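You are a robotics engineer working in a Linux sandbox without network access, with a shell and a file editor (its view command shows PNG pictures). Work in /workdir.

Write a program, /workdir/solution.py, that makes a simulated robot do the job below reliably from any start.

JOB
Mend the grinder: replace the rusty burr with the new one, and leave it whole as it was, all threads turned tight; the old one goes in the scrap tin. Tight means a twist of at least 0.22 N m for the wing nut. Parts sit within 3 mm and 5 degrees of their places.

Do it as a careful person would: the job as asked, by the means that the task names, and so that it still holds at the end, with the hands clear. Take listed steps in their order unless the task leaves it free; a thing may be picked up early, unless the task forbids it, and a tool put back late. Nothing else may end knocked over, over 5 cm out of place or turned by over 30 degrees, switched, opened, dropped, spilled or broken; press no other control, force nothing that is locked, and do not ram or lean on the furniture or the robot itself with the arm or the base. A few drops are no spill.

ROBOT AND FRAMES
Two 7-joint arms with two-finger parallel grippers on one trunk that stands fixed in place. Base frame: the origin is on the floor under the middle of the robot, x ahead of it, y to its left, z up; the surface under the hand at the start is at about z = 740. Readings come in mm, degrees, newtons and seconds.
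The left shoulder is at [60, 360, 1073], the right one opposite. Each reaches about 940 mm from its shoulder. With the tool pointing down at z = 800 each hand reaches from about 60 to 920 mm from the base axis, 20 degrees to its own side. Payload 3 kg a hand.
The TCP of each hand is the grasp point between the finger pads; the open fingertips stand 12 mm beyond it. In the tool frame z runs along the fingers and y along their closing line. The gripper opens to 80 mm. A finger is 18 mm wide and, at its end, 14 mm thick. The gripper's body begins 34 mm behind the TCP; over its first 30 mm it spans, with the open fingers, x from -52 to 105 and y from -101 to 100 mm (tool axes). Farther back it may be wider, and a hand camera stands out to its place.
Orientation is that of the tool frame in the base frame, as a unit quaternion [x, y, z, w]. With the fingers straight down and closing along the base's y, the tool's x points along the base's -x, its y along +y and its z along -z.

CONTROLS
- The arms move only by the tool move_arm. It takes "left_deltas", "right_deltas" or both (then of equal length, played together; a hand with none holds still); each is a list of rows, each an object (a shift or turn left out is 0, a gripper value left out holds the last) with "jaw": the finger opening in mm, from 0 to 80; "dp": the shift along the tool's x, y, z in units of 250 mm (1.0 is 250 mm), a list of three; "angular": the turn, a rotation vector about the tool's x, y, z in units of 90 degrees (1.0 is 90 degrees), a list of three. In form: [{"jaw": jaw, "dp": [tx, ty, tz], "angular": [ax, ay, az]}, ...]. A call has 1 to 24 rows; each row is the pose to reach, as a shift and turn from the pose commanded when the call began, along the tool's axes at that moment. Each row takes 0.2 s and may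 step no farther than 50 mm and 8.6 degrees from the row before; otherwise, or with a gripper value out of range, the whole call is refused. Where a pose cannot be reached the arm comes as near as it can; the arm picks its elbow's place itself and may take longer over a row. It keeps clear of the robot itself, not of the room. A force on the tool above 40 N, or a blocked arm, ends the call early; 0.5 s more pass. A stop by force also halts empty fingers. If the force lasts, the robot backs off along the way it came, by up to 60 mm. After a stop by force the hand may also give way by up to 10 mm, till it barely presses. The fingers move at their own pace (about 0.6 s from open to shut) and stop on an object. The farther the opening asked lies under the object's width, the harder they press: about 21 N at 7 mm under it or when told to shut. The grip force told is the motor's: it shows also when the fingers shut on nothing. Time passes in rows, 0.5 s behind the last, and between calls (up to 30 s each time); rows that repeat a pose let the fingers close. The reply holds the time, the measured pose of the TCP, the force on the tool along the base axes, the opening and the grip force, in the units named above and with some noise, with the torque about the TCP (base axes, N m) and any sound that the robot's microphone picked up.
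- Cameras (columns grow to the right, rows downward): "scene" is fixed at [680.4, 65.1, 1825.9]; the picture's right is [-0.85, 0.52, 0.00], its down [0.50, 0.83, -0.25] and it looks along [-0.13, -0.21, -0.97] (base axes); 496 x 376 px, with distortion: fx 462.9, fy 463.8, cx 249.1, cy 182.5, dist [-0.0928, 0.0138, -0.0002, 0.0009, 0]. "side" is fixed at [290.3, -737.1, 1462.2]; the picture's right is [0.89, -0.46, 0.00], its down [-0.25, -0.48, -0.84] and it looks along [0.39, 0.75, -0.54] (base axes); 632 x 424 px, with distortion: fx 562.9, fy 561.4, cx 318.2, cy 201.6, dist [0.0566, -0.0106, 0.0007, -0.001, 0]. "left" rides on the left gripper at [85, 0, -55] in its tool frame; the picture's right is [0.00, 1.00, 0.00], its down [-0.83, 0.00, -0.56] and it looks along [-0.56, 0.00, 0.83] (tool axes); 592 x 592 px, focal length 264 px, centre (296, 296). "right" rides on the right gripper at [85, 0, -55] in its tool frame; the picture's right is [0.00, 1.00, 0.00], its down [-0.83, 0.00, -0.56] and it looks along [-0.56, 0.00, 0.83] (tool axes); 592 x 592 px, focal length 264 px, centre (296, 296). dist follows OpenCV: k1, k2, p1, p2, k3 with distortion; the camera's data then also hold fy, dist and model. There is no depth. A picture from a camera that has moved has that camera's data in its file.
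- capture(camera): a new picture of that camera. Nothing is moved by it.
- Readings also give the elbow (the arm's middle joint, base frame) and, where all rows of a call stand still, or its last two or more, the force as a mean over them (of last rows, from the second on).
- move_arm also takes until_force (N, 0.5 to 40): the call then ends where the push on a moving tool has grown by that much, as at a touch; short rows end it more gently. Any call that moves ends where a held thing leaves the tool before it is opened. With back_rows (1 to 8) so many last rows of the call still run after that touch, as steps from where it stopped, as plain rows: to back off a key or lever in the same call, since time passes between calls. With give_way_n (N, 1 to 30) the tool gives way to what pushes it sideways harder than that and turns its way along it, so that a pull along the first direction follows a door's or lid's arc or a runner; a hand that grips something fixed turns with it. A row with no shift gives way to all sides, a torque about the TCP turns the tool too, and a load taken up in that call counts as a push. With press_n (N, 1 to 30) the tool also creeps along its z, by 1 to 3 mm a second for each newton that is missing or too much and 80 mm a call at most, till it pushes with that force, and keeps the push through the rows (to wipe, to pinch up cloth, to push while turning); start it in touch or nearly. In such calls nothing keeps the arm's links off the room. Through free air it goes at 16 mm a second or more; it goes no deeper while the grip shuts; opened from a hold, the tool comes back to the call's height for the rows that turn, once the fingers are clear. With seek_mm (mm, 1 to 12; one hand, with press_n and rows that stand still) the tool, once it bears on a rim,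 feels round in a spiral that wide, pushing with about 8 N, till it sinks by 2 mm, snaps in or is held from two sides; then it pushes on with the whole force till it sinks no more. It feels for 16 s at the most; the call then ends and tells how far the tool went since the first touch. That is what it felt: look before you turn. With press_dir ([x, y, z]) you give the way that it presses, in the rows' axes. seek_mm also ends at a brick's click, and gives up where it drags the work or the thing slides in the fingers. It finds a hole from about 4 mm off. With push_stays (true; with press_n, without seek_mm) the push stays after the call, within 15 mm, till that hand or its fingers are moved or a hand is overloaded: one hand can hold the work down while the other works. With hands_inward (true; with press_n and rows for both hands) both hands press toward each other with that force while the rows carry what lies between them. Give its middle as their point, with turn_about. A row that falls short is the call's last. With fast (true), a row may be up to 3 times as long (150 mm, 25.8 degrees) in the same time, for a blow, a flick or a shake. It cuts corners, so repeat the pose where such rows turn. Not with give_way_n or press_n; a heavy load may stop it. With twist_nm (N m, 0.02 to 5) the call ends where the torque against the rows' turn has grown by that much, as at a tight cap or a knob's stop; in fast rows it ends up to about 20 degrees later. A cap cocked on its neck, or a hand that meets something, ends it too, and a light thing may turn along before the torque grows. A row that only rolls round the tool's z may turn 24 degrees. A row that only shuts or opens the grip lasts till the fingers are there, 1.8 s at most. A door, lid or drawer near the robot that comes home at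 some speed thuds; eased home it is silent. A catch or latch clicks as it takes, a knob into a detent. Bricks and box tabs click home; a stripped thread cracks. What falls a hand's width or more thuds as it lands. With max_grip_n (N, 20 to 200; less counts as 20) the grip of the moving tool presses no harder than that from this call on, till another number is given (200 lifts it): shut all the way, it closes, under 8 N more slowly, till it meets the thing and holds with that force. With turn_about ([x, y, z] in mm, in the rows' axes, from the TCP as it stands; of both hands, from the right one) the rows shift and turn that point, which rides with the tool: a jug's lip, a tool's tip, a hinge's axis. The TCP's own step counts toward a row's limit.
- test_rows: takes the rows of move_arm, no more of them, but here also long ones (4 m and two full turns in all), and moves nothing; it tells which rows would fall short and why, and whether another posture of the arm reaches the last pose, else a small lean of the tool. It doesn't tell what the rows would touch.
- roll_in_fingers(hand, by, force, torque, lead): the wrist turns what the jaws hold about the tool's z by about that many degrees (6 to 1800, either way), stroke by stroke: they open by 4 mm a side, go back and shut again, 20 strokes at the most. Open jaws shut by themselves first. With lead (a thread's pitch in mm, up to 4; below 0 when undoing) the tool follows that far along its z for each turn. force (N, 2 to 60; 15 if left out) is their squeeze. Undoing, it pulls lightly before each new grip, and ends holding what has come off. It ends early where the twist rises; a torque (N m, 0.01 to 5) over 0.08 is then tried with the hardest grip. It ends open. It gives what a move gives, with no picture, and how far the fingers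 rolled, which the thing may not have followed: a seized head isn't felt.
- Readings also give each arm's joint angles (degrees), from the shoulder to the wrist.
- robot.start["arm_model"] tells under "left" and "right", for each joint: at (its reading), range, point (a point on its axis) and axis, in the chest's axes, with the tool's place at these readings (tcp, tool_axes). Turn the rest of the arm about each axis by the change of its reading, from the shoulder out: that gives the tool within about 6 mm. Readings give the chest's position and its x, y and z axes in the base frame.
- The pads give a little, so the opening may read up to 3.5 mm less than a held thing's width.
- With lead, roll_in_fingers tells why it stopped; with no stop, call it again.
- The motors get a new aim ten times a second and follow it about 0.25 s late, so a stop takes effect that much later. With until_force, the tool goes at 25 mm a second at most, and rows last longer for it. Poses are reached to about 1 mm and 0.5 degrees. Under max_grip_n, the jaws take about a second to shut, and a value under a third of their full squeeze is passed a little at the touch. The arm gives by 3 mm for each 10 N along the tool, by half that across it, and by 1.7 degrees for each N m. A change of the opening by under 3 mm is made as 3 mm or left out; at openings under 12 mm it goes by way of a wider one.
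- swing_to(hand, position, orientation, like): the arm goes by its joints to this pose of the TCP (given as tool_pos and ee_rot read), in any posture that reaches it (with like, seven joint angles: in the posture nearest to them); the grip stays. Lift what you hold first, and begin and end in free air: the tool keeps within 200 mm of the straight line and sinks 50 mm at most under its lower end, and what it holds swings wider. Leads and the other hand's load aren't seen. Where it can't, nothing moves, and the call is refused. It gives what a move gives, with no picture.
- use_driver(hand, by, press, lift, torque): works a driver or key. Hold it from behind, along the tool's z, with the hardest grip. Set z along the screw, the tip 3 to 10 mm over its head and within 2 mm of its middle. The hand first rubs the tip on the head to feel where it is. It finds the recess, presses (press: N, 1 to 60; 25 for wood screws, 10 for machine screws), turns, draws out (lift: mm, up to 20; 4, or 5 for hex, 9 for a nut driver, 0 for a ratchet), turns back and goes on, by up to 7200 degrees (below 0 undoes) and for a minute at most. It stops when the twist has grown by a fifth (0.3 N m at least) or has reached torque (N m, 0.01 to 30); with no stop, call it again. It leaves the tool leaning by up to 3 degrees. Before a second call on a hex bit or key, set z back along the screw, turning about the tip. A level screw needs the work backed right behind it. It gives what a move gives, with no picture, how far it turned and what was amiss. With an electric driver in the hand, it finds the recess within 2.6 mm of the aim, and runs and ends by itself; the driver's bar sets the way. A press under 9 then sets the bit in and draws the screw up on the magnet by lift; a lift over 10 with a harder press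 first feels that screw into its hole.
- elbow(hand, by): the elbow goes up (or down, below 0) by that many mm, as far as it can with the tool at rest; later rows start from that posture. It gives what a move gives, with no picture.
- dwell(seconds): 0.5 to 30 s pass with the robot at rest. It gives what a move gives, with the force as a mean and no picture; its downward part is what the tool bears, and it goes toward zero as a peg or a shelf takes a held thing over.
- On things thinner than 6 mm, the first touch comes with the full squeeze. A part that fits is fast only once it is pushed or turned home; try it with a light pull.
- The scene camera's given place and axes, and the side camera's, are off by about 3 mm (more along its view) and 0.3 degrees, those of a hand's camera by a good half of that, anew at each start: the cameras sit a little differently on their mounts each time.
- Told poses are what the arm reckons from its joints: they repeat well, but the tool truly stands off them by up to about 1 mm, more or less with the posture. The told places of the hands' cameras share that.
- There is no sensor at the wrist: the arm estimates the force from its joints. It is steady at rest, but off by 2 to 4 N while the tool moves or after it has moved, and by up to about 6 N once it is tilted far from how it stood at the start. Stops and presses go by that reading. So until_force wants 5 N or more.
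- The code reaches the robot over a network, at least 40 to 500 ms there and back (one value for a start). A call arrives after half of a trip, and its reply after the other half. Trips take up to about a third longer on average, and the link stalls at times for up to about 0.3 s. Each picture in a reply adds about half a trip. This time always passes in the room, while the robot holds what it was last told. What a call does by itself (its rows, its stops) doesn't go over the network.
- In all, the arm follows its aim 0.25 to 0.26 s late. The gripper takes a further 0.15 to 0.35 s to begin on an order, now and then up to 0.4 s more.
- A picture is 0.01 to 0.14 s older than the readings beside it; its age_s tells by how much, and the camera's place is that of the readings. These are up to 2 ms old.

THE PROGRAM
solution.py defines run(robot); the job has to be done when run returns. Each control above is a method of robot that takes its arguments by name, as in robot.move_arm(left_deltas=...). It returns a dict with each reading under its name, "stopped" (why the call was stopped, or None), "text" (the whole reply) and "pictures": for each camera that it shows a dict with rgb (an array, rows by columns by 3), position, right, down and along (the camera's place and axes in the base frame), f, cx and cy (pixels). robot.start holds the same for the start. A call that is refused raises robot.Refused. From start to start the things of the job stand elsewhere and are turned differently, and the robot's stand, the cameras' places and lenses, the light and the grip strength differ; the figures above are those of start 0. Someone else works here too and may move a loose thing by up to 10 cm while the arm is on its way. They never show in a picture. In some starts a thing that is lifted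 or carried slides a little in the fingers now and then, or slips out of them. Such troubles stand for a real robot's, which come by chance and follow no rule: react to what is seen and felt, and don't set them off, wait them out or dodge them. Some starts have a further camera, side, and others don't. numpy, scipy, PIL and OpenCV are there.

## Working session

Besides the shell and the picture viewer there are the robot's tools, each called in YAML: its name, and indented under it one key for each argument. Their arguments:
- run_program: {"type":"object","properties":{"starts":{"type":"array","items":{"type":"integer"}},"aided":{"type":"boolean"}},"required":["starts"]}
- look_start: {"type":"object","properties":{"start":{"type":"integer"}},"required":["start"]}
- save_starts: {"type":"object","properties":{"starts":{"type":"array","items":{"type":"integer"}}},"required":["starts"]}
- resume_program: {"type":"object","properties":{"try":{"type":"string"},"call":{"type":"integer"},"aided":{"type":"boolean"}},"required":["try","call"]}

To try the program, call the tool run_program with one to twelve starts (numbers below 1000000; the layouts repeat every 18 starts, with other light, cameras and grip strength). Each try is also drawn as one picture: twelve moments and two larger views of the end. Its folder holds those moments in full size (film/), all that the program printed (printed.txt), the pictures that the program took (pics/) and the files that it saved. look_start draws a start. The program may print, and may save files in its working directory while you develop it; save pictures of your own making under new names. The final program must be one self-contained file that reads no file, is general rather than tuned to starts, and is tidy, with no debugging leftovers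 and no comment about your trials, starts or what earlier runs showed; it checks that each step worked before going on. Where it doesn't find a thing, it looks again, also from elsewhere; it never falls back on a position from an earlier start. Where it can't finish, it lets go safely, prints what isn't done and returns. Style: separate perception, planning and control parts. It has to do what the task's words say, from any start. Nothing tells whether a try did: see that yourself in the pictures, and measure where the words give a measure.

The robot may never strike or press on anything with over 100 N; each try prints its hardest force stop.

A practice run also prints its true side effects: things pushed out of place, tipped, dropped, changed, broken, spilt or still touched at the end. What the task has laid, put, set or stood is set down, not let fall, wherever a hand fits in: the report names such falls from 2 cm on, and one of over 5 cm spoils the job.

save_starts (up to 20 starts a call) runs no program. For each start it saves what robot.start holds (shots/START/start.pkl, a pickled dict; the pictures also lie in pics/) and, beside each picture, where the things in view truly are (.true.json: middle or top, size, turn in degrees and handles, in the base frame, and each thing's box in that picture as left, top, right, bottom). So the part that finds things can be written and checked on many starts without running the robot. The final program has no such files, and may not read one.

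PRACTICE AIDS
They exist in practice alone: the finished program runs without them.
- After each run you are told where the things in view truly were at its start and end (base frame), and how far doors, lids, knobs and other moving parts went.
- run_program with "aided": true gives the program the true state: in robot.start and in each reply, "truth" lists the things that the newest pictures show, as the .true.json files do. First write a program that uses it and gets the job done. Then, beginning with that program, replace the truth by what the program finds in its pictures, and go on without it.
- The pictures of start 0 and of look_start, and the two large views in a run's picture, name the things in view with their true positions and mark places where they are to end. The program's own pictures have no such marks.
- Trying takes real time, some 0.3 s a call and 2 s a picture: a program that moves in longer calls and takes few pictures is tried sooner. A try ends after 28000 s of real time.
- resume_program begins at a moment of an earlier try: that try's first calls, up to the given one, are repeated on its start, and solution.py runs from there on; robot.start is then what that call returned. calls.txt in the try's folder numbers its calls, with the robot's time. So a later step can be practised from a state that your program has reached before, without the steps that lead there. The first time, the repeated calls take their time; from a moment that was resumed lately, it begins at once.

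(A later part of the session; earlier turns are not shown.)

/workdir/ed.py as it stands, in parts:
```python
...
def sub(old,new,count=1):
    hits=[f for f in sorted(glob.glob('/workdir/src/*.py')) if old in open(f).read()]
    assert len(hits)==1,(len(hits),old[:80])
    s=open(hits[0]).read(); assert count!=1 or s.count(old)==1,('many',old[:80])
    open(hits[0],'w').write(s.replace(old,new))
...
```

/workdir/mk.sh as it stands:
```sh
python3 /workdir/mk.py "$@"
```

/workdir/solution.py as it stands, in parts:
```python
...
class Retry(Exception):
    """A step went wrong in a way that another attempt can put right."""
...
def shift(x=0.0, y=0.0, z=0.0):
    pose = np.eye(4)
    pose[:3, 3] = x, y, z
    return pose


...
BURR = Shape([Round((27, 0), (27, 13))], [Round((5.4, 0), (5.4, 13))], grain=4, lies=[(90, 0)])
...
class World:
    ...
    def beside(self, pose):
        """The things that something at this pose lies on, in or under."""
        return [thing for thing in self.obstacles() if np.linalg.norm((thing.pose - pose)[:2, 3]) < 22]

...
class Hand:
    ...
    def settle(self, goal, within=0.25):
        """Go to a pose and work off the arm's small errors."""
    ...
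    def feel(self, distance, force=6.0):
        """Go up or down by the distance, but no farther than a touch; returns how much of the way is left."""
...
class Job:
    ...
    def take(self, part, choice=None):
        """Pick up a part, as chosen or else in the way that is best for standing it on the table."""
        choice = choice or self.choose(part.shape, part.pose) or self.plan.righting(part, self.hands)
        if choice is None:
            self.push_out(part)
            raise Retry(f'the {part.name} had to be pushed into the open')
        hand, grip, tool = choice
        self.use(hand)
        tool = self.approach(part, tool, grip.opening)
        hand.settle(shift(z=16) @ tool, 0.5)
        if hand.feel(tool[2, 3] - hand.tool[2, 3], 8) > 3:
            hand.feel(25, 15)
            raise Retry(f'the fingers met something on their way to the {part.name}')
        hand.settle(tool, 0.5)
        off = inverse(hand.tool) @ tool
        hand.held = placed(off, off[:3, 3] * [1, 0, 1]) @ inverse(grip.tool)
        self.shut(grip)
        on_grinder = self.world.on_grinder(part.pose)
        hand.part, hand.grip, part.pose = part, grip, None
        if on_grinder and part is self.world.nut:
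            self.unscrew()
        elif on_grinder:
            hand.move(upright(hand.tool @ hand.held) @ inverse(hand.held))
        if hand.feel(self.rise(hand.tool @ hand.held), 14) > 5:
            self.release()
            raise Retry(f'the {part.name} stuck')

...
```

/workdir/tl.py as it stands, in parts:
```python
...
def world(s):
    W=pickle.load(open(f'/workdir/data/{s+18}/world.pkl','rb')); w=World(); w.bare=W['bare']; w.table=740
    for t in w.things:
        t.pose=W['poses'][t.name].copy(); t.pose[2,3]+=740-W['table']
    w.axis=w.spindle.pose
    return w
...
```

```bash
cd /workdir && sed -n 291,600p src/h_*.py; cat mk.py; cat ed.py; cat lg.sh; cat rs.sh
```

```text
        hand, gap, first, last = push
        self.use(hand)
        self.travel(shift(z=40) @ first, gap)
        if hand.feel(-40, 8) < 3:
            hand.play(hand.arm.between(hand.aim, last, 4, 5), until_force=10)
        part.lose(shift(*(hand.tool - first)[:2, 3]) @ part.pose)
        hand.feel(50, 15)

    def shut(self, grip):
        self.hand.set_jaw(0)
        if abs(self.hand.gap - grip.width + 1) > 3:
            self.hand.set_jaw(grip.opening)
            self.hand.feel(30, 15)
            raise Retry('the fingers did not get a proper hold')

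    def release(self, opening=None, surface=None):
        """Let go, lift the hand and look whether the part stays as it was left, or as it must settle on a surface."""
        hand = self.hand
        part, hand.part = hand.part, None
        part.pose = hand.tool @ hand.held
        if surface is not None:
            part.pose = part.shape.toppled(part.pose, surface)
        hand.set_jaw(opening or hand.grip.opening)
        hand.feel(35, 15)
        self.confirm(part, [hand.look()])

    def sort_out_slip(self):
        """Find out what the fingers have closed on: a narrower place of the part, nothing, or the grinder."""
        hand = self.hand
        hand.call('dwell', seconds=1.0)
        at_grinder = self.world.on_grinder(hand.tool) and self.rise(hand.tool) > 0
        if hand.gap > 1.5 and not at_grinder:
            hand.grip = hand.grip._replace(width=hand.gap + 1)
            return
        part, hand.part = hand.part, None
        part.lose(hand.tool @ hand.held)
        if at_grinder:
            hand.set_jaw(hand.grip.opening)

    def check_hold(self, views):
        """Measure how the part sits in the fingers; returns whether it is seen there."""
        hand = self.hand
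        held, support = in_fingers(hand.part.shape, hand.held, views)
        if support > 0.33:
            hand.held = held
        return support > 0.33

    def check_room(self, pose):
        """Make sure that the hand can still bring the part to a pose, with the part as it now sits in the fingers."""
        hand, near = self.hand, self.world.beside(pose)
        for height in (0, 15, 30):
            if not self.plan.clear(shift(z=height) @ pose @ inverse(hand.held), hand.gap + 6, near=near, margin=0):
                raise Retry(f'there is no room for the hand with the {hand.part.name} as it is held')

    def lay(self, tool, support=None):
        """Set the held part down with the tool at this pose, on the table or on a support that may have been moved."""
        hand = self.hand
        pose = tool @ hand.held
        view = self.look_from(shift(z=30) @ tool)
        seen = self.check_hold([view])
        if support:
            pose = inverse(support.pose) @ pose
            self.confirm(support, [view])
            pose = support.pose @ pose
        tool = pose @ inverse(hand.held)
        self.check_room(pose)
        hand.settle(shift(z=10 if seen else 30) @ tool, 0.5)
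        if hand.feel(-16 if seen else -60) > 11 and seen:
            hand.feel(25, 15)
            raise Retry(f'the {hand.part.name} met something on its way down')
        self.release(hand.gap + 7 if support is self.world.tin else None, hand.part.shape.lowest(pose))

    def empty_hand(self):
        """Set down what the hand holds on a free place, as nearly upright as the grip allows."""
        hand = self.hand
        if hand.part:
            shape = hand.part.shape
            tilted = way_down(shape, hand.held, hand.gap)[1]
            tilted = shape.grounded(shift(*-carry(tilted, shape.middle)) @ tilted, 0.0)
            hands = self.hands if hand is self.left or shape in (BELL, BURR) else [hand]
            for place in self.plan.parking(hand.part, [each.arm for each in hands])[:120:3]:
                tools = [shift(*place) @ turn(z=yaw) @ tilted @ inverse(hand.held) for yaw in range(0, 360, 15)]
                tool = self.plan.stance(hand.arm, tools, hand.grip.opening, (), 70, 20)
                if tool is not None:
                    return self.lay(tool)
            raise Failed(f'there is no room for the {hand.part.name}')

    def let_go(self):
        """The last resort for a part that could not be set down properly: lower it until it touches, and open."""
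        hand = self.hand
        if hand.part:
            hand.feel(self.world.table - hand.tool[2, 3])
            hand.part = None
            hand.set_jaw(hand.grip.opening)

    # ---- the work on the grinder

    def scrap(self):
        tin, burr = self.world.tin, self.world.old_burr
        self.find(tin)
        self.lay(self.fetch(burr, tin.pose @ shift(z=4)), tin)
        if (np.abs(carry(inverse(tin.pose), burr.middle)) > [34, 24, 18]).any():
            raise Retry('the rusty burr does not lie in the tin')

    def line_up(self, part, tool):
        """Hold the part over the spindle, with the tool turned as given, and measure both from two sides."""
        hand = self.hand
        over = shift(z=self.rise(tool @ hand.held)) @ tool
        sides = [over @ shift(y=side) for side in (-25, 25)]
        inward = shift(*sum((hand.arm.within_reach(side) - side)[:3, 3] for side in sides))
        views = [self.look_from(inward @ sides[0])]
        hand.move(inward @ sides[1])
        views.append(hand.look())
        self.world.sight_spindle(views)
        if part is self.world.crank:
            self.world.follow(self.world.runner, views)
        if not self.check_hold(views):
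            self.empty_hand()
            raise Retry(f'the {part.name} did not sit well in the fingers')

    def aims(self, pose):
        """Tool poses that have the held part at the pose, and then at places ever farther round it."""
        hand = self.hand
        for x, y in self.AROUND:
            self.check_hold([hand.look()])
            tool = pose @ inverse(hand.held)
            yield shift(*carry(turn(z=hand.arm.yaw(tool)), [x, y, 0])) @ tool

    def lower_to(self, height):
        """Lower the tool until the part is on its seat, at about this height; where the part binds, rock it."""
        hand = self.hand
        for force in (8, 14, 20):
            if hand.tool[2, 3] > height + 12:
                hand.feel(height + 8 - hand.tool[2, 3], force + 2)
            hand.feel(height - 5 - hand.tool[2, 3], force)
            if hand.tool[2, 3] < height + 3:
                break
            hand.rock(force)

    def fit(self, part):
        world = self.world
        if self.hand.part is not part:
            self.find(part)
            if world.seated(part):
                return
        seat = world.seat_of(part)
        tool = self.fetch(part, seat)
        hand = self.hand
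        turned = inverse(seat) @ tool @ hand.held
        self.line_up(part, tool)
        seat = world.seat_of(part) @ turned
        self.check_room(seat)
        entry = {world.bell: 4, world.crank: 13}.get(part, SPINDLE.height - part.seat)
        hand.move(shift(z=self.rise(seat) - 4) @ seat @ inverse(hand.held))
        if self.rise(seat) - entry > 20:
            hand.feel(entry + 12 - self.rise(seat), 8)
        for tool in self.aims(seat):
            hand.settle(shift(z=entry + 3) @ tool)
            hand.feel(-10)
            if hand.tool[2, 3] < tool[2, 3] + entry - 2.5:
                break
            hand.feel(7, 15)
        else:
            raise Retry(f'the {part.name} would not go on')
        self.lower_to(tool[2, 3])
        if part is world.crank:
            hand.turn_held(wrap(yaw_of(world.axis) - yaw_of(hand.tool @ hand.held)), 0.5)
        self.release()
        if not world.seated(part):
            raise Retry(f'the {part.name} is not down on its seat')

    def nut_is_free(self):
        """Pull lightly on the held nut."""
        free = self.hand.feel(3, 20) < 1.4
        if not free:
            self.hand.move(shift(z=-3) @ self.hand.aim)
        return free

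    def unscrew(self):
        """Undo the nut, which the hand has gripped, by half turns until it comes off."""
        hand, nut = self.hand, self.world.nut
        end = hand.arm.yaws(hand.tool)[1] - 6
        for _ in range(20):
            angle = end - hand.arm.yaw(hand.aim)
            hand.roll(angle, angle * self.PITCH / 360)
            if (hand.tool @ hand.held)[2, 3] > self.world.axis[2, 3] + SPINDLE.height - 3.5 and self.nut_is_free():
                return
            hand.part, nut.pose = None, hand.tool @ hand.held
            hand.roll(-180, jaw=hand.grip.opening)
            self.shut(hand.grip)
            hand.part, nut.pose = nut, None
        self.release()
        raise Failed('the wing nut does not come off')

    def start_nut(self):
        """Set the nut on the spindle and turn it as far as the wrist goes; the thread has to hold it against a pull."""
        world, nut = self.world, self.world.nut
        self.fetch(nut, world.seat_of(nut))
        hand = self.hand
        low, high = hand.arm.yaws(world.axis) + [12, -12]
        turned = turn(z=high - 90 - yaw_of(world.axis)) @ shift(z=SPINDLE.height)
        self.line_up(nut, world.spindle.pose @ turned @ inverse(hand.held))
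        top = world.spindle.pose @ turned
        hand.move(shift(z=8) @ top @ inverse(hand.held))
        for tool in self.aims(top):
            hand.settle(shift(z=3) @ tool)
            hand.feel(-8, 5)
            hand.turn_held(low - high, (low - high) * self.PITCH / 360)
            if not self.nut_is_free():
                return self.release()
            hand.feel(7, 15)
            hand.move(shift(z=8) @ tool)
        raise Retry('the thread did not take')

    def tighten_nut(self):
        """Drive the nut down with the half open fingers behind its wings; returns whether it came tight."""
        world, hand = self.world, self.hand
        low, high = hand.arm.yaws(world.axis) + [8, -8]
        yaw = high - (high - yaw_of(world.nut.pose)) % 180
        over = pointing(carry(world.spindle.pose, [0, 0, world.nut.seat + 54]), yaw)
        self.travel(over, jaw=32)
        hand.settle(over, 0.5)
        if hand.feel(-30, 8) > 3:
            hand.feel(30, 15)
            return False
        slack = [hand.twist]            # the readings with the fingers off the wings
        twists = [0.0, 0.0]             # how far the readings while turning are above those
        short_steps = 0                 # how many are left to go, once the nut has been felt to bear
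        for _ in range(120):
            room = hand.arm.yaw(hand.aim) - low
            if min(twists[-2:]) > self.TIGHT:
                break
            if room < 12:
                hand.roll(25)
                hand.roll(180, jaw=58)
                hand.roll(-21, jaw=32, step=4)
                slack.append(hand.twist)
                continue
            if short_steps or twists[-1] > self.TIGHT / 2:
                hand.roll(-3)
                short_steps = max(0, short_steps - 1)
            elif not hand.roll(-min(room, 84), step=4, twist_nm=0.4):
                short_steps = 8
            twists.append(hand.twist - np.median(slack))
        hand.roll(20)
        hand.feel(35, 15)
        return min(twists[-2:]) > self.TIGHT

    def screw_on(self):
        world, nut = self.world, self.world.nut
        if not self.threaded:
            self.start_nut()
            self.threaded = True
        tight = self.tighten_nut()
        nut.lose(world.seat_of(nut))
        self.threaded = world.on_spindle(nut, self.grinder_views())
        if not (tight and world.seated(nut)):
            raise Retry('the wing nut is not down tight')

    def check(self):
        """Look once more at the whole grinder."""
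        world = self.world
        self.use(self.right)
        views = self.grinder_views()
        for part in (world.bell, world.crank, world.bush, world.nut):
            if not (world.follow(part, views) and world.seated(part)):
                raise Retry(f'the {part.name} is not seen in its place')


def run(robot):
    Job(robot).run()
# mk.py final | [from=RUN:CALL] [steps=N]
import sys,glob,base64,zlib,subprocess
s=''.join(open(f).read() for f in sorted(glob.glob('/workdir/src/[a-h]_*.py')))
if sys.argv[1:]!=['final']:
    cfg={}
    for a in sys.argv[1:]:
        k,v=a.split('=',1)
        if k=='from':
            r,c=v.split(':'); cfg['state']=base64.b64encode(zlib.compress(open(sorted(glob.glob(f'/workdir/runs/*{r}'))[-1]+f'/s{int(c):04d}.pkl','rb').read())).decode()
        else: cfg[k]=eval(v)
    s+=open('/workdir/dev/trace.py').read().replace('__CFG__',repr(cfg))
open('/workdir/solution.py','w').write(s)
subprocess.run(['python3','-c','import solution'],cwd='/workdir')
import glob
def sub(old,new,count=1):
    hits=[f for f in sorted(glob.glob('/workdir/src/*.py')) if old in open(f).read()]
    assert len(hits)==1,(len(hits),old[:80])
    s=open(hits[0]).read(); assert count!=1 or s.count(old)==1,('many',old[:80])
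    open(hits[0],'w').write(s.replace(old,new))
def span(a,b,new):
    hits=[f for f in sorted(glob.glob('/workdir/src/*.py')) if a in open(f).read()]
    assert len(hits)==1,(len(hits),a)
    s=open(hits[0]).read(); i=s.index(a); j=s.index(b,i+1) if b else len(s)
    open(hits[0],'w').write(s[:i]+new+s[j:])
# lg.sh run [from call] [to call]: summary lines only, or all lines in a range
f=$(ls -d /workdir/runs/*$1 | tail -1)/log.txt
if [ -z "$2" ]; then grep -E "STOP|DROP|LOCATE|CAND|RIPPLE|RIGHTING|FOLLOW|HELD|SPINDLE|TROUBLE|SPOT|AXIS|Error|File|END|LOOK" $f | awk '/LOOK/{l=$4;next}{print "L" l,$0}' | sed 's/  */ /g' | cut -c1-150; else awk -v a=$2 -v b=$3 '{c=substr($1,2)+0} c>=a&&c<=b' $f | sed 's/  */ /g' | cut -c1-200; fi
# rs.sh RUN : compact trouble summary for all starts of a run
for d in /workdir/runs/$1_start*; do echo "== $(basename $d) $(grep -c . $d/log.txt) $(grep AXIS $d/log.txt | tail -1 | sed 's/.*AXIS//;s/ y.*//')"; sh /workdir/lg.sh $(basename $d) | grep -E "STOP|TROUBLE|LOCATE|ONSP|RIGHTING|RIPPLE|Error" | grep -v -E "tighten_nut|ONSPINDLE wing nut True.*91[234]\.|slipped out" | sed 's/stopped in row.*hand)//;s/the commanded.*//;s/^L[0-9]* //;s/the held thing left the tool/SLIP/;s/lay.look_from.travel/lay/' | cut -c1-${2:-105}; grep "tighten_nut r" $d/log.txt | tail -9 | head -7 | sed -E 's/.*\] y(-?[0-9]+) .*Tz (-?[0-9.]+) J.*/\1:\2/' | tr '\n' ' '; echo; done
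```

```bash
cd /workdir && python3 - <<'E'
from ed import *
sub('''        hand.settle(shift(z=16) @ tool, 0.5)
        if hand.feel(tool[2, 3] - hand.tool[2, 3], 8) > 3:
            hand.feel(25, 15)
            raise Retry(f'the fingers met something on their way to the {part.name}')
        hand.settle(tool, 0.5)
''','''        on_bell = part.shape is BURR and self.world.bell in self.world.beside(part.pose)
        goal = shift(z=2.5) @ tool if on_bell else tool     # the fingertips must miss the bell, which is as wide
        hand.settle(shift(z=16) @ goal, 0.5)
        if hand.feel(goal[2, 3] - hand.tool[2, 3], 8) > 3:
            hand.feel(25, 15)
            raise Retry(f'the fingers met something on their way to the {part.name}')
        hand.settle(goal, 0.5)
''')
E
sh mk.sh && tail -5 solution.py && grep -n "CFG *=" solution.py | cut -c1-200; cat dev/trace.py
```

```text
        steps = job.steps(); i = [n for n, _ in steps].index(S['step']); job.steps = lambda: steps[i:i + _CFG.get('steps', 99)]
    if _CFG.get('exp'): return exec(_CFG['exp'], {**globals(), 'job': job, 'w': job.world})
    try: job.run()
    except Exception: _log(_tb.format_exc()); print(_tb.format_exc()[-400:])
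    _log('END cpu %.0f' % (_time.process_time() - t0))
1871:_CFG = {}


# ---------------- development tracing (not part of the final program) ----------------
_CFG = __CFG__
import pickle as _pk, sys as _sys, time as _time, traceback as _tb
np.set_printoptions(suppress=True, precision=1, linewidth=250)
_L = dict(n=0, calls=0, t=0, truth={}, f=None, job=None)
def _log(*a):
    if _L['f'] is None: _L['f'] = open('log.txt', 'w')
    print('c%d %.0fs' % (_L['calls'], _L['t']), *a, file=_L['f'], flush=True)
def _stack():
    f, out = _sys._getframe(2), []
    while f:
        if isinstance(f.f_locals.get('self'), Job) and f.f_code.co_name not in ('run', 'persist') and f.f_code.co_name[0] not in '_<': out.append(f.f_code.co_name)
        f = f.f_back
    return '.'.join(out[::-1][-3:])
class _Robot:
    def __init__(s, r): s.r, s.start, s.Refused = r, r.start, r.Refused
    def __getattr__(s, name):
        def call(**k):
            rep = getattr(s.r, name)(**k); _L['calls'] += 1; _L['t'] = rep.get('time', _L['t']); _L['rep'] = rep
            if name == 'move_arm' and rep['stopped'] and 'as was asked' not in rep['stopped']: _log('  STOP', _stack(), rep.get('right_tool_pos'), rep['stopped'][:150], [l for l in rep['text'].split('\n') if 'sound' in l or 'thud' in l])
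            if name == 'capture':
                _L['truth'] = {t['name']: t for t in rep.get('truth') or []}
            return rep
        return call
_NAMES = {'rusty burr': 'rusty burr', 'new burr': 'burr', 'runner': 'grinder runner', 'bell': 'grinder bell', 'crank': 'grinder crank', 'bush': 'brass bush', 'wing nut': 'wing nut'}
def _err(thing, pose):
    t = _L['truth'].get(_NAMES.get(thing.name))
    if not t or pose is None: return ''
    return 'err %s tyaw %.0f ttilt %s' % (carry(pose, thing.shape.middle) - t['centre'], t['yaw'], t['tilt'])
def _p(T): return 'None' if T is None else '%s y%.1f t%.1f' % (T[:3, 3], yaw_of(T), tilt_of(T))
def _wrap(owner, name, after):
    f = getattr(owner, name) if owner else globals()[name]
    def g(*a, **k):
        r = f(*a, **k); after(r, *a, **k); return r
    setattr(owner, name, g) if owner else globals().__setitem__(name, g)
def _a_play(r, h, poses, jaw=None, **k):
    rep = _L['rep']
    extra = [l for l in rep['text'].split('\n') if not l.startswith(('time', 'left', 'right', 'chest', 'stops so far')) and l != rep['stopped']]
    _log(' ', _stack(), h.side[0], h.tool[:3, 3], 'y%.0f l%.0f' % (h.arm.yaw(h.tool), 180 - tilt_of(h.tool)), 'e', (h.tool - poses[-1])[:3, 3], 'gap', h.gap, 'F', np.array(rep[h.side + '_ft_force']), 'Tz', h.twist,
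         'J%s' % ','.join('%.0f' % a for a in h.joints), k or '', (rep['stopped'] or '').replace('the force on the tool changed by as much as was asked','FORCE').replace('(right hand): ','')[11:100], str(extra)[:200] if extra else '')
_wrap(Hand, 'play', _a_play)
def _a_look(v, h):
    _L['n'] += 1; v.n = _L['n']; w = _L['job'].world
    pic = dict(v.picture); pic['png'] = cv2.imencode('.png', pic.pop('rgb'))[1]
    _pk.dump(dict(pic=pic, tag=_stack(), tool=h.tool, gap=h.gap, mount=v.mount, part=h.part and h.part.name, held=h.held, truth=list(_L['truth'].values()), axis=w.axis, table=w.table,
                  poses={t.name: t.pose for t in w.things}), open('v%03d.pkl' % v.n, 'wb'))
    _log('  LOOK', v.n)
_wrap(Hand, 'look', _a_look)
_wrap(None, 'refine', lambda r, *a, **k: _L.setdefault('sup', []).append(round(float(r[1]), 2)))
_wrap(World, 'follow', lambda r, w, t, v: _log('  FOLLOW', t.name, r, _L['sup'][-1], _p(t.pose), _err(t, t.pose)))
_wrap(World, 'spot', lambda r, w, t, *a, **k: _log('  SPOT', t.name, _L['sup'][-3:], _p(r), _err(t, r)))
_wrap(World, 'locate', lambda r, w, t, v, p: _log('  LOCATE', t.name, '%.2f' % r[1], p[:2].round(), _p(r[0]), _err(t, r[0])))
_wrap(World, 'on_bell', lambda r, w, t, v: _log('  ONBELL LOCATE', t.name, r, _L['sup'][-1], _p(t.pose), _err(t, t.pose)))
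_wrap(World, 'on_spindle', lambda r, w, t, v: r and _log('  ONSPINDLE', t.name, r, _p(t.pose), _err(t, t.pose)))
_wrap(World, 'candidates', lambda r, w, t, v, p, *a: t.lost_at is not None and _log('  CAND', t.name, len(p), ['%.2f %s t%.0f' % (s, carry(q, t.shape.middle)[:2].round(), tilt_of(q)) for s, q in r[:2]], _tru(t)))
_wrap(View, 'ripple', lambda r, *a: _log('  RIPPLE %.3f' % r))
_wrap(Planner, 'righting', lambda r, pl, t, hs: _log('  RIGHTING', t.name, r and (r[0].side, r[1].width, 'l%.0f' % (180 - tilt_of(r[2])), inverse(r[1].tool)[:3, 3].round())))
def _tru(thing):
    t = _L['truth'].get(_NAMES.get(thing.name)); return t and 'truth %s t%s' % (np.round(t['centre']), t['tilt'])
_wrap(World, 'sight_spindle', lambda r, w, v: _log('  SPINDLE', _L['sup'][-1], (w.spindle.pose - w.axis)[:3, 3].round(2).tolist()))
_wrap(World, 'measure_grinder', lambda r, w, v: _log('  AXIS', _p(w.axis), _err(w.nut, w.nut.pose)))
def _a_hold(r, j, v):
    h = j.hand; d = h.held @ h.grip.tool
    _log('  HELD', h.part.name, _L['sup'][-2:], d[:3, 3], rotation_vector(d), _err(h.part, h.tool @ h.held))
_wrap(Job, 'check_hold', _a_hold)
_persist = Job.persist
def _my_persist(j, name, step):
    def traced():
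        _log('STEP', name); _L['step'] = name
        _pk.dump(dict(poses={t.name: (t.pose, t.lost_at) for t in j.world.things}, axis=j.world.axis, table=j.world.table, bare=np.packbits(j.world.bare), step=name, threaded=j.threaded, side=j.hand.side,
                      hands=[(h.mounts, h.part and h.part.name, h.held, h.grip and tuple(h.grip), h.aim) for h in j.hands]), open('s%04d.pkl' % _L['calls'], 'wb'))
        try: return step()
        except (Retry, Failed) as e:
            _log('TROUBLE', e)
            if 'not to be found' in str(e): raise Failed('dev stop')
            raise
        except Exception: _log(_tb.format_exc()); raise
    return _persist(j, name, traced)
Job.persist = _my_persist
def run(robot):
    _L['job'] = job = Job(_Robot(robot)); t0 = _time.process_time()
    if _CFG.get('state'):
        import base64, zlib
        S = _pk.loads(zlib.decompress(base64.b64decode(_CFG['state']))); w = job.world; by = {t.name: t for t in w.things}
        for n, (a, b) in S['poses'].items(): by[n].pose, by[n].lost_at = a, b
        w.axis, w.table, w.bare = S['axis'], S['table'], np.unpackbits(S['bare']).reshape(w.CELLS) > 0; job.threaded = S['threaded']; job.hand = getattr(job, S['side'])
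        for h, (m, p, held, grip, aim) in zip(job.hands, S['hands']): h.mounts, h.part, h.held, h.grip, h.aim = m, by.get(p), held, grip and Grip(*grip), aim
        steps = job.steps(); i = [n for n, _ in steps].index(S['step']); job.steps = lambda: steps[i:i + _CFG.get('steps', 99)]
    if _CFG.get('exp'): return exec(_CFG['exp'], {**globals(), 'job': job, 'w': job.world})
    try: job.run()
    except Exception: _log(_tb.format_exc()); print(_tb.format_exc()[-400:])
    _log('END cpu %.0f' % (_time.process_time() - t0))
```

run_program:
  starts: [57,58,59,60,61,62,63,64,65,66,67,68]
  aided: true

```text
start 57: the program ran to its end; ended at 1581 s after 599 calls; force stops 0; side effects: none; picture: runs/033_start57/film.png
truly, at the start (base frame, mm): burr middle [660.0, -1.0, 746.0], turned 137.0 degrees; grinder runner middle [670.0, -140.0, 861.0], turned -90.0 degrees; grinder bell middle [670.0, -140.0, 841.0], turned -90.0 degrees; grinder crank middle [670.0, -173.0, 916.0], turned -90.0 degrees; brass bush middle [670.0, -140.0, 909.0], turned -90.0 degrees; wing nut middle [670.0, -140.0, 924.0], turned -90.0 degrees; scrap tin top [669.0, 148.0, 744.0], turned -56.0 degrees; scrap tin middle [669.0, 148.0, 752.0], turned -56.0 degrees
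truly, at the end (base frame, mm): burr middle [671.0, -140.0, 811.0], turned 136.0 degrees; grinder runner middle [671.0, -140.0, 861.0], turned 180.0 degrees; grinder bell middle [671.0, -140.0, 841.0], turned -98.0 degrees; grinder crank middle [671.0, -173.0, 916.0], turned -90.0 degrees; brass bush middle [671.0, -140.0, 909.0], turned -91.0 degrees; wing nut middle [670.0, -140.0, 924.0], turned 25.0 degrees; rusty burr middle [668.0, 149.0, 750.0], turned -57.0 degrees; scrap tin top [669.0, 148.0, 744.0], turned -56.0 degrees
fit the runner: the runner slipped
fit the crank: the crank slipped
fit the crank: the hand was held up on its way
Done: the new burr is fitted, the nut is tight and the rusty burr is in the tin.

start 58: the program ran to its end; ended at 1284 s after 496 calls; force stops 0; side effects: none; picture: runs/033_start58/film.png
truly, at the start (base frame, mm): burr middle [696.0, -278.0, 746.0], turned 20.0 degrees; grinder runner middle [720.0, -90.0, 861.0], turned -90.0 degrees; grinder bell middle [720.0, -90.0, 841.0], turned -90.0 degrees; grinder crank middle [720.0, -123.0, 916.0], turned -90.0 degrees; brass bush middle [720.0, -90.0, 909.0], turned -90.0 degrees; wing nut middle [720.0, -90.0, 924.0], turned -90.0 degrees; scrap tin top [600.0, 115.0, 744.0], turned 24.0 degrees
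truly, at the end (base frame, mm): burr middle [720.0, -90.0, 811.0], turned -14.0 degrees; grinder runner middle [720.0, -89.0, 861.0], turned -90.0 degrees; grinder bell middle [720.0, -90.0, 841.0], turned -97.0 degrees; grinder crank middle [720.0, -122.0, 916.0], turned -91.0 degrees; brass bush middle [721.0, -89.0, 909.0], turned -92.0 degrees; wing nut middle [720.0, -90.0, 924.0], turned 18.0 degrees; rusty burr middle [599.0, 117.0, 750.0], turned -21.0 degrees; scrap tin top [600.0, 115.0, 744.0], turned 24.0 degrees; folded teal t-shirt middle [572.0, 805.0, 771.0], turned -89.0 degrees; folded teal t-shirt middle [575.0, 810.0, 750.0], turned -91.0 degrees
Done: the new burr is fitted, the nut is tight and the rusty burr is in the tin.

start 59: the program ran to its end; ended at 1379 s after 538 calls; force stops 0; side effects: none; picture: runs/033_start59/film.png
truly, at the start (base frame, mm): burr middle [787.0, -151.0, 746.0], turned 124.0 degrees; grinder runner middle [670.0, -140.0, 861.0], turned -90.0 degrees; grinder bell middle [670.0, -140.0, 841.0], turned -90.0 degrees; grinder crank middle [670.0, -173.0, 916.0], turned -90.0 degrees; brass bush middle [670.0, -140.0, 909.0], turned -90.0 degrees; wing nut middle [670.0, -140.0, 924.0], turned -90.0 degrees; scrap tin top [746.0, 172.0, 744.0], turned -128.0 degrees; scrap tin middle [746.0, 172.0, 752.0], turned -128.0 degrees
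truly, at the end (base frame, mm): burr middle [670.0, -140.0, 811.0], turned 90.0 degrees; grinder runner middle [670.0, -139.0, 861.0], turned -90.0 degrees; grinder bell middle [670.0, -140.0, 841.0], turned -87.0 degrees; grinder crank middle [670.0, -172.0, 916.0], turned -91.0 degrees; brass bush middle [671.0, -139.0, 909.0], turned -92.0 degrees; wing nut middle [670.0, -140.0, 924.0], turned 175.0 degrees; rusty burr middle [746.0, 173.0, 750.0], turned -69.0 degrees; scrap tin top [746.0, 172.0, 744.0], turned -128.0 degrees; folded teal t-shirt middle [522.0, 755.0, 771.0], turned -89.0 degrees; folded teal t-shirt middle [525.0, 760.0, 750.0], turned -91.0 degrees
take off the wing nut: the wing nut slipped
fit the runner: the runner is not where it was
Done: the new burr is fitted, the nut is tight and the rusty burr is in the tin.

start 60: the program ran to its end; ended at 1151 s after 513 calls; force stops 0; side effects: none; picture: runs/033_start60/film.png
truly, at the start (base frame, mm): burr middle [532.0, -215.0, 746.0], turned 25.0 degrees; grinder runner middle [670.0, -190.0, 861.0], turned -90.0 degrees; grinder bell middle [670.0, -190.0, 841.0], turned -90.0 degrees; grinder crank middle [670.0, -223.0, 916.0], turned -90.0 degrees; brass bush middle [670.0, -190.0, 909.0], turned -90.0 degrees; wing nut middle [670.0, -190.0, 924.0], turned -90.0 degrees; scrap tin top [776.0, 107.0, 744.0], turned -89.0 degrees; scrap tin middle [776.0, 107.0, 752.0], turned -89.0 degrees
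truly, at the end (base frame, mm): burr middle [670.0, -190.0, 811.0], turned 40.0 degrees; grinder runner middle [670.0, -190.0, 861.0], turned -90.0 degrees; grinder bell middle [671.0, -189.0, 841.0], turned -91.0 degrees; grinder crank middle [670.0, -223.0, 916.0], turned -90.0 degrees; brass bush middle [671.0, -189.0, 909.0], turned -90.0 degrees; wing nut middle [670.0, -190.0, 924.0], turned 22.0 degrees; rusty burr middle [776.0, 108.0, 750.0], turned -59.0 degrees; scrap tin top [776.0, 107.0, 744.0], turned -89.0 degrees; folded teal t-shirt middle [522.0, 705.0, 771.0], turned -89.0 degrees; folded teal t-shirt middle [525.0, 710.0, 750.0], turned -91.0 degrees
Done: the new burr is fitted, the nut is tight and the rusty burr is in the tin.

start 61: the program ran to its end; ended at 1247 s after 519 calls; force stops 0; side effects: none; picture: runs/033_start61/film.png
truly, at the start (base frame, mm): burr middle [567.0, -90.0, 746.0], turned 137.0 degrees; grinder runner middle [720.0, -190.0, 861.0], turned -90.0 degrees; grinder bell middle [720.0, -190.0, 841.0], turned -90.0 degrees; grinder crank middle [720.0, -223.0, 916.0], turned -90.0 degrees; brass bush middle [720.0, -190.0, 909.0], turned -90.0 degrees; wing nut middle [720.0, -190.0, 924.0], turned -90.0 degrees; scrap tin top [677.0, 141.0, 744.0], turned -94.0 degrees; scrap tin middle [677.0, 141.0, 752.0], turned -94.0 degrees
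truly, at the end (base frame, mm): burr middle [720.0, -189.0, 811.0], turned -118.0 degrees; grinder runner middle [720.0, -190.0, 861.0], turned -90.0 degrees; grinder bell middle [720.0, -190.0, 841.0], turned -99.0 degrees; grinder crank middle [719.0, -223.0, 916.0], turned -91.0 degrees; brass bush middle [721.0, -190.0, 909.0], turned -92.0 degrees; wing nut middle [720.0, -190.0, 924.0], turned 18.0 degrees; rusty burr middle [678.0, 140.0, 750.0], turned 131.0 degrees; scrap tin top [677.0, 141.0, 744.0], turned -94.0 degrees; folded teal t-shirt middle [572.0, 705.0, 771.0], turned -89.0 degrees; folded teal t-shirt middle [575.0, 709.0, 750.0], turned -91.0 degrees
Done: the new burr is fitted, the nut is tight and the rusty burr is in the tin.

start 62: the program ran to its end; ended at 1336 s after 517 calls; force stops 0; side effects: none; picture: runs/033_start62/film.png
truly, at the start (base frame, mm): burr middle [626.0, -137.0, 746.0], turned 144.0 degrees; grinder runner middle [720.0, 10.0, 861.0], turned -90.0 degrees; grinder bell middle [720.0, 10.0, 841.0], turned -90.0 degrees; grinder crank middle [720.0, -23.0, 916.0], turned -90.0 degrees; brass bush middle [720.0, 10.0, 909.0], turned -90.0 degrees; wing nut middle [720.0, 10.0, 924.0], turned -90.0 degrees; scrap tin top [661.0, 217.0, 744.0], turned -109.0 degrees
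truly, at the end (base frame, mm): burr middle [720.0, 11.0, 811.0], turned 100.0 degrees; grinder runner middle [720.0, 11.0, 861.0], turned -90.0 degrees; grinder bell middle [720.0, 11.0, 841.0], turned -100.0 degrees; grinder crank middle [720.0, -22.0, 916.0], turned -91.0 degrees; brass bush middle [721.0, 11.0, 909.0], turned -91.0 degrees; wing nut middle [720.0, 10.0, 924.0], turned 37.0 degrees; rusty burr middle [661.0, 218.0, 750.0], turned -4.0 degrees; scrap tin top [661.0, 217.0, 744.0], turned -109.0 degrees; folded teal t-shirt middle [572.0, 905.0, 771.0], turned -89.0 degrees
Done: the new burr is fitted, the nut is tight and the rusty burr is in the tin.

start 63: the program ran to its end; ended at 1424 s after 597 calls; force stops 0; side effects: none; picture: runs/033_start63/film.png
truly, at the start (base frame, mm): burr middle [748.0, 0.0, 746.0], turned -33.0 degrees; grinder runner middle [770.0, -140.0, 861.0], turned -90.0 degrees; grinder bell middle [770.0, -140.0, 841.0], turned -90.0 degrees; grinder crank middle [770.0, -173.0, 916.0], turned -90.0 degrees; brass bush middle [770.0, -140.0, 909.0], turned -90.0 degrees; wing nut middle [770.0, -140.0, 924.0], turned -90.0 degrees; scrap tin top [759.0, 181.0, 744.0], turned -80.0 degrees
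truly, at the end (base frame, mm): burr middle [770.0, -139.0, 811.0], turned -33.0 degrees; grinder runner middle [770.0, -139.0, 861.0], turned -91.0 degrees; grinder bell middle [770.0, -140.0, 841.0], turned -77.0 degrees; grinder crank middle [769.0, -172.0, 916.0], turned -92.0 degrees; brass bush middle [771.0, -139.0, 909.0], turned -93.0 degrees; wing nut middle [770.0, -140.0, 924.0], turned -6.0 degrees; rusty burr middle [759.0, 179.0, 750.0], turned -49.0 degrees; scrap tin top [759.0, 181.0, 744.0], turned -80.0 degrees; folded teal t-shirt middle [622.0, 755.0, 771.0], turned -89.0 degrees; folded teal t-shirt middle [625.0, 760.0, 750.0], turned -91.0 degrees
take off the runner: the runner slipped
fit the bell: the bell is not where it was
screw the wing nut tight: the wing nut slipped
Done: the new burr is fitted, the nut is tight and the rusty burr is in the tin.

start 64: the program ran to its end; ended at 1334 s after 533 calls; force stops 0; side effects: none; picture: runs/033_start64/film.png
truly, at the start (base frame, mm): burr middle [806.0, -142.0, 746.0], turned -36.0 degrees; grinder runner middle [720.0, -190.0, 861.0], turned -90.0 degrees; grinder bell middle [720.0, -190.0, 841.0], turned -90.0 degrees; grinder crank middle [720.0, -223.0, 916.0], turned -90.0 degrees; brass bush middle [720.0, -190.0, 909.0], turned -90.0 degrees; wing nut middle [720.0, -190.0, 924.0], turned -90.0 degrees; scrap tin top [755.0, 93.0, 744.0], turned -80.0 degrees
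truly, at the end (base frame, mm): burr middle [719.0, -190.0, 811.0], turned 160.0 degrees; grinder runner middle [720.0, -190.0, 861.0], turned -91.0 degrees; grinder bell middle [720.0, -190.0, 841.0], turned -93.0 degrees; grinder crank middle [719.0, -223.0, 916.0], turned -91.0 degrees; brass bush middle [721.0, -190.0, 909.0], turned -90.0 degrees; wing nut middle [720.0, -190.0, 924.0], turned -177.0 degrees; rusty burr middle [752.0, 98.0, 750.0], turned -50.0 degrees; scrap tin top [754.0, 93.0, 744.0], turned -80.0 degrees; folded teal t-shirt middle [572.0, 705.0, 771.0], turned -89.0 degrees; folded teal t-shirt middle [575.0, 709.0, 750.0], turned -91.0 degrees
take off the wing nut: the wing nut slipped
take off the wing nut: the wing nut slipped
take off the wing nut: the wing nut slipped
Done: the new burr is fitted, the nut is tight and the rusty burr is in the tin.

start 65: the program ran to its end; ended at 1189 s after 532 calls; force stops 0; side effects: none; picture: runs/033_start65/film.png
truly, at the start (base frame, mm): burr middle [611.0, -138.0, 746.0], turned -69.0 degrees; grinder runner middle [820.0, -140.0, 861.0], turned -90.0 degrees; grinder bell middle [820.0, -140.0, 841.0], turned -90.0 degrees; grinder crank middle [820.0, -173.0, 916.0], turned -90.0 degrees; brass bush middle [820.0, -140.0, 909.0], turned -90.0 degrees; wing nut middle [820.0, -140.0, 924.0], turned -90.0 degrees; scrap tin top [756.0, -2.0, 744.0], turned -169.0 degrees
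truly, at the end (base frame, mm): burr middle [820.0, -139.0, 811.0], turned -129.0 degrees; grinder runner middle [820.0, -140.0, 861.0], turned -90.0 degrees; grinder bell middle [820.0, -140.0, 841.0], turned -92.0 degrees; grinder crank middle [820.0, -173.0, 916.0], turned -91.0 degrees; brass bush middle [821.0, -140.0, 909.0], turned 180.0 degrees; wing nut middle [820.0, -140.0, 924.0], turned 24.0 degrees; rusty burr middle [758.0, -1.0, 750.0], turned -35.0 degrees; scrap tin top [756.0, -2.0, 744.0], turned -169.0 degrees; folded teal t-shirt middle [672.0, 755.0, 771.0], turned -89.0 degrees; folded teal t-shirt middle [675.0, 759.0, 750.0], turned -91.0 degrees
fit the runner: the runner is not where it was
Done: the new burr is fitted, the nut is tight and the rusty burr is in the tin.

start 66: the program ran to its end; ended at 1355 s after 532 calls; force stops 0; side effects: none; picture: runs/033_start66/film.png
truly, at the start (base frame, mm): burr middle [607.0, -71.0, 746.0], turned 165.0 degrees; grinder runner middle [670.0, -190.0, 861.0], turned -90.0 degrees; grinder bell middle [670.0, -190.0, 841.0], turned -90.0 degrees; grinder crank middle [670.0, -223.0, 916.0], turned -90.0 degrees; brass bush middle [670.0, -190.0, 909.0], turned -90.0 degrees; wing nut middle [670.0, -190.0, 924.0], turned -90.0 degrees; scrap tin top [775.0, 82.0, 744.0], turned -65.0 degrees
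truly, at the end (base frame, mm): burr middle [670.0, -189.0, 811.0], turned 120.0 degrees; grinder runner middle [670.0, -189.0, 861.0], turned -89.0 degrees; grinder bell middle [670.0, -190.0, 841.0], turned -130.0 degrees; grinder crank middle [670.0, -222.0, 916.0], turned -90.0 degrees; brass bush middle [671.0, -190.0, 909.0], turned -92.0 degrees; wing nut middle [670.0, -190.0, 924.0], turned 11.0 degrees; rusty burr middle [775.0, 82.0, 750.0], turned -20.0 degrees; scrap tin top [775.0, 82.0, 744.0], turned -65.0 degrees; folded teal t-shirt middle [522.0, 705.0, 771.0], turned -89.0 degrees; folded teal t-shirt middle [525.0, 709.0, 750.0], turned -91.0 degrees
take off the crank: the crank slipped
fit the new burr: the new burr is not where it was
Done: the new burr is fitted, the nut is tight and the rusty burr is in the tin.

start 67: the program ran to its end; ended at 1268 s after 534 calls; force stops 0; side effects: none; picture: runs/033_start67/film.png
truly, at the start (base frame, mm): burr middle [769.0, -170.0, 746.0], turned 23.0 degrees; grinder runner middle [770.0, -40.0, 861.0], turned -90.0 degrees; grinder bell middle [770.0, -40.0, 841.0], turned -90.0 degrees; grinder crank middle [770.0, -73.0, 916.0], turned -90.0 degrees; brass bush middle [770.0, -40.0, 909.0], turned -90.0 degrees; wing nut middle [770.0, -40.0, 924.0], turned -90.0 degrees; scrap tin top [632.0, 192.0, 744.0], turned -120.0 degrees; scrap tin middle [632.0, 192.0, 752.0], turned -120.0 degrees
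truly, at the end (base frame, mm): burr middle [771.0, -40.0, 811.0], turned -7.0 degrees; grinder runner middle [771.0, -39.0, 861.0], turned -90.0 degrees; grinder bell middle [770.0, -41.0, 841.0], turned -88.0 degrees; grinder crank middle [771.0, -72.0, 916.0], turned -91.0 degrees; brass bush middle [771.0, -40.0, 909.0], turned -91.0 degrees; wing nut middle [770.0, -40.0, 924.0], turned -7.0 degrees; rusty burr middle [631.0, 192.0, 750.0], turned 0.0 degrees; scrap tin top [632.0, 192.0, 744.0], turned -120.0 degrees; folded teal t-shirt middle [622.0, 855.0, 771.0], turned -89.0 degrees; folded teal t-shirt middle [625.0, 859.0, 750.0], turned -91.0 degrees
screw the wing nut tight: the hand was held up on its way
Done: the new burr is fitted, the nut is tight and the rusty burr is in the tin.

start 68: the program ran to its end; ended at 1137 s after 496 calls; force stops 0; side effects: none; picture: runs/033_start68/film.png
truly, at the start (base frame, mm): burr middle [585.0, 32.0, 746.0], turned -63.0 degrees; grinder runner middle [670.0, -140.0, 861.0], turned -90.0 degrees; grinder bell middle [670.0, -140.0, 841.0], turned -90.0 degrees; grinder crank middle [670.0, -173.0, 916.0], turned -90.0 degrees; brass bush middle [670.0, -140.0, 909.0], turned -90.0 degrees; wing nut middle [670.0, -140.0, 924.0], turned -90.0 degrees; scrap tin top [721.0, 58.0, 744.0], turned -82.0 degrees; scrap tin middle [721.0, 58.0, 752.0], turned -82.0 degrees
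truly, at the end (base frame, mm): burr middle [670.0, -140.0, 811.0], turned -67.0 degrees; grinder runner middle [670.0, -139.0, 861.0], turned -90.0 degrees; grinder bell middle [671.0, -140.0, 841.0], turned -92.0 degrees; grinder crank middle [670.0, -172.0, 916.0], turned -91.0 degrees; brass bush middle [671.0, -140.0, 909.0], turned -91.0 degrees; wing nut middle [670.0, -140.0, 924.0], turned 22.0 degrees; rusty burr middle [722.0, 58.0, 750.0], turned -112.0 degrees; scrap tin top [721.0, 58.0, 744.0], turned -82.0 degrees; folded teal t-shirt middle [522.0, 755.0, 771.0], turned -89.0 degrees; folded teal t-shirt middle [525.0, 759.0, 750.0], turned -91.0 degrees
Done: the new burr is fitted, the nut is tight and the rusty burr is in the tin.
```

```bash
cd /workdir && sh rs.sh 033 130
```

```text
== 033_start57 692  [ 670.  -140.4  740.5]
c289 710s STOP line_up.look_from.travel [638.4, -394.2, 1035.2] : SLIP; 
c289 710s TROUBLE the runner slipped
c296 729s LOCATE runner 0.56 [ 691. -452.] [ 649.9 -452.4 767.3] y91.1 t101.4 err [-0. -0.4 -0.4] tyaw -89 ttilt 102
c296 729s RIGHTING runner ('right', 24.6, 'l30', array([-38., -0., 13.]))
c367 909s STOP line_up.look_from.travel [726.9, -403.9, 895.9] : SLIP; 
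c367 909s TROUBLE the crank slipped
c374 934s LOCATE crank 0.49 [ 837. -417.] [ 849.6 -458.4 754.6] y140.6 t78.5 err [1.3 1.1 2.1] tyaw 141 ttilt 85
c374 934s RIGHTING crank ('right', 24, 'l15', array([-34., 68., 9.]))
c381 966s TROUBLE the hand was held up on its way
c381 966s RIGHTING crank ('right', 24, 'l15', array([-34., 68., 8.]))
-64:-0.16 116:-0.2 95:-0.33 11:-0.18 -22:-0.01 -24:0.33 -27:0.38 
== 033_start58 577  [720.  -90.  740.6]
-21:0.1 -24:0.04 -26:0.02 -30:0.11 -32:0.52 -34:0.93 -37:1.1 
== 033_start59 627  [ 669.9 -139.9  739.6]
c68 194s STOP lay [598.3, -282.8, 987.8] : SLIP; 
c68 194s TROUBLE the wing nut slipped
c75 214s LOCATE wing nut 0.73 [ 602. -280.] [ 600.7 -280.5 739.6] y6.9 t0.0 err [-0.3 0.5 -0.5] tyaw -173 ttilt 0
c286 712s TROUBLE the runner is not where it was
c292 731s LOCATE runner 0.69 [ 446. -638.] [ 445.3 -637.9 739.8] y16.0 t0.0 err [-0.7 0.1 -0.2] tyaw -165 ttilt 0
116:-0.08 95:0.09 11:0.09 -50:0.12 -52:0.53 -55:0.7 -58:0.82 
== 033_start60 590  [ 670.3 -189.8  740.4]
112:0.1 91:0.09 7:0.03 -20:0.32 -23:0.51 -25:0.79 -28:0.9 
== 033_start61 594  [ 719.9 -190.3  740. ]
5:0.07 -23:0.17 -26:0.0 -29:0.44 -31:0.53 -34:0.76 -37:0.86 
== 033_start62 590  [720.3   9.4 740.2]
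-55:-0.04 125:-0.06 105:0.0 21:0.0 -9:0.2 -12:0.59 -14:0.58 
== 033_start63 695  [ 769.9 -139.5  740.5]
c161 381s STOP lay [729.7, -500.9, 1009.5] : SLIP; 
c161 381s TROUBLE the runner slipped
c168 398s LOCATE runner 0.58 [ 730. -508.] [ 731.2 -507.2 739.5] y29.0 t0.0 err [ 0.2 -0.1 -0.5] tyaw -152 ttilt 0
c326 743s TROUBLE the bell is not where it was
c333 762s LOCATE bell 0.78 [623. 75.] [622.3 75. 740.5] y2.8 t0.1 err [ 0.3 -0. 0.5] tyaw -45 ttilt 0
c444 991s STOP line_up.look_from.travel [669.4, -341.6, 985.9] : SLIP; 
c444 991s TROUBLE the wing nut slipped
c451 1010s LOCATE wing nut 0.56 [ 699. -386.] [ 705.2 -375.7 751.8] y-30.8 t92.7 err [0.8 0.8 0.3] tyaw -31 ttilt 90
c451 1010s RIGHTING wing nut ('right', 45.6, 'l30', array([-11., 0., 12.]))
-45:0.0 -48:0.0 -51:0.09 -54:0.26 -56:0.54 -59:0.77 -61:0.97 
== 033_start64 614  [ 720.2 -190.1  740.8]
c66 181s STOP lay [720.8, -190.0, 989.2] : SLIP; 
c66 181s TROUBLE the wing nut slipped
c74 203s ONSPINDLE wing nut True [ 720.2 -190.1 922.1] y-54.5 t0.2 err [ 0.2 -0.1 0. ] tyaw -54 ttilt 0
c81 222s STOP park.take.unscrew [720.2, -190.3, 944.3] : SLIP; 
c81 222s TROUBLE the wing nut slipped
c83 225s STOP lay [719.9, -190.9, 967.2] : SLIP; 
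c83 225s TROUBLE the wing nut slipped
c91 243s ONSPINDLE wing nut True [ 720.3 -190. 922.2] y-61.9 t0.3 err [0.3 0.1 0.1] tyaw -62 ttilt 0
c232 582s RIGHTING new burr ('right', 54, 'l5', array([ 1., -0., 14.]))
89:0.21 5:0.07 -37:0.08 -40:0.16 -43:0.48 -45:0.74 -48:0.74 
== 033_start65 606  [ 819.9 -140.1  740.1]
c279 592s TROUBLE the runner is not where it was
c285 612s LOCATE runner 0.69 [ 528. -330.] [ 528.9 -330.9 739.5] y9.4 t0.0 err [-0.1 0.1 -0.5] tyaw 12 ttilt 0
-67:0.15 113:-0.16 92:-0.07 8:0.02 -23:0.33 -26:0.61 -29:0.72 
== 033_start66 618  [ 670.5 -190.7  740.7]
c108 288s STOP lay [505.8, 31.5, 783.5] : SLIP; 
c108 288s TROUBLE the crank slipped
c116 313s LOCATE crank 0.55 [471. 31.] [497. 2.7 756.1] y95.5 t85.5 err [ 0.5 -1. 0.9] tyaw 94 ttilt 85
c116 313s RIGHTING crank ('right', 24, 'l25', array([-31., -68., 15.]))
c235 620s TROUBLE the new burr is not where it was
c242 633s RIPPLE 0.278
c242 633s LOCATE new burr 0.78 [561. -88.] [560. -88.6 741. ] y0.1 t0.0 err [ 1. -0.6 1.5] tyaw 166 ttilt 0
-28:0.02 -30:0.07 -34:0.21 -37:0.15 -40:0.07 -42:0.67 -44:1.15 
== 033_start67 612  [770.1 -40.4 740.5]
c437 962s TROUBLE the hand was held up on its way
120:0.16 99:0.13 15:0.13 -51:0.29 -54:0.38 -56:0.75 -59:0.94 
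== 033_start68 576  [ 670.2 -139.9  740.8]
-14:0.15 -17:0.01 -20:-0.02 -23:0.41 -25:0.51 -28:0.75 -31:0.86 
```

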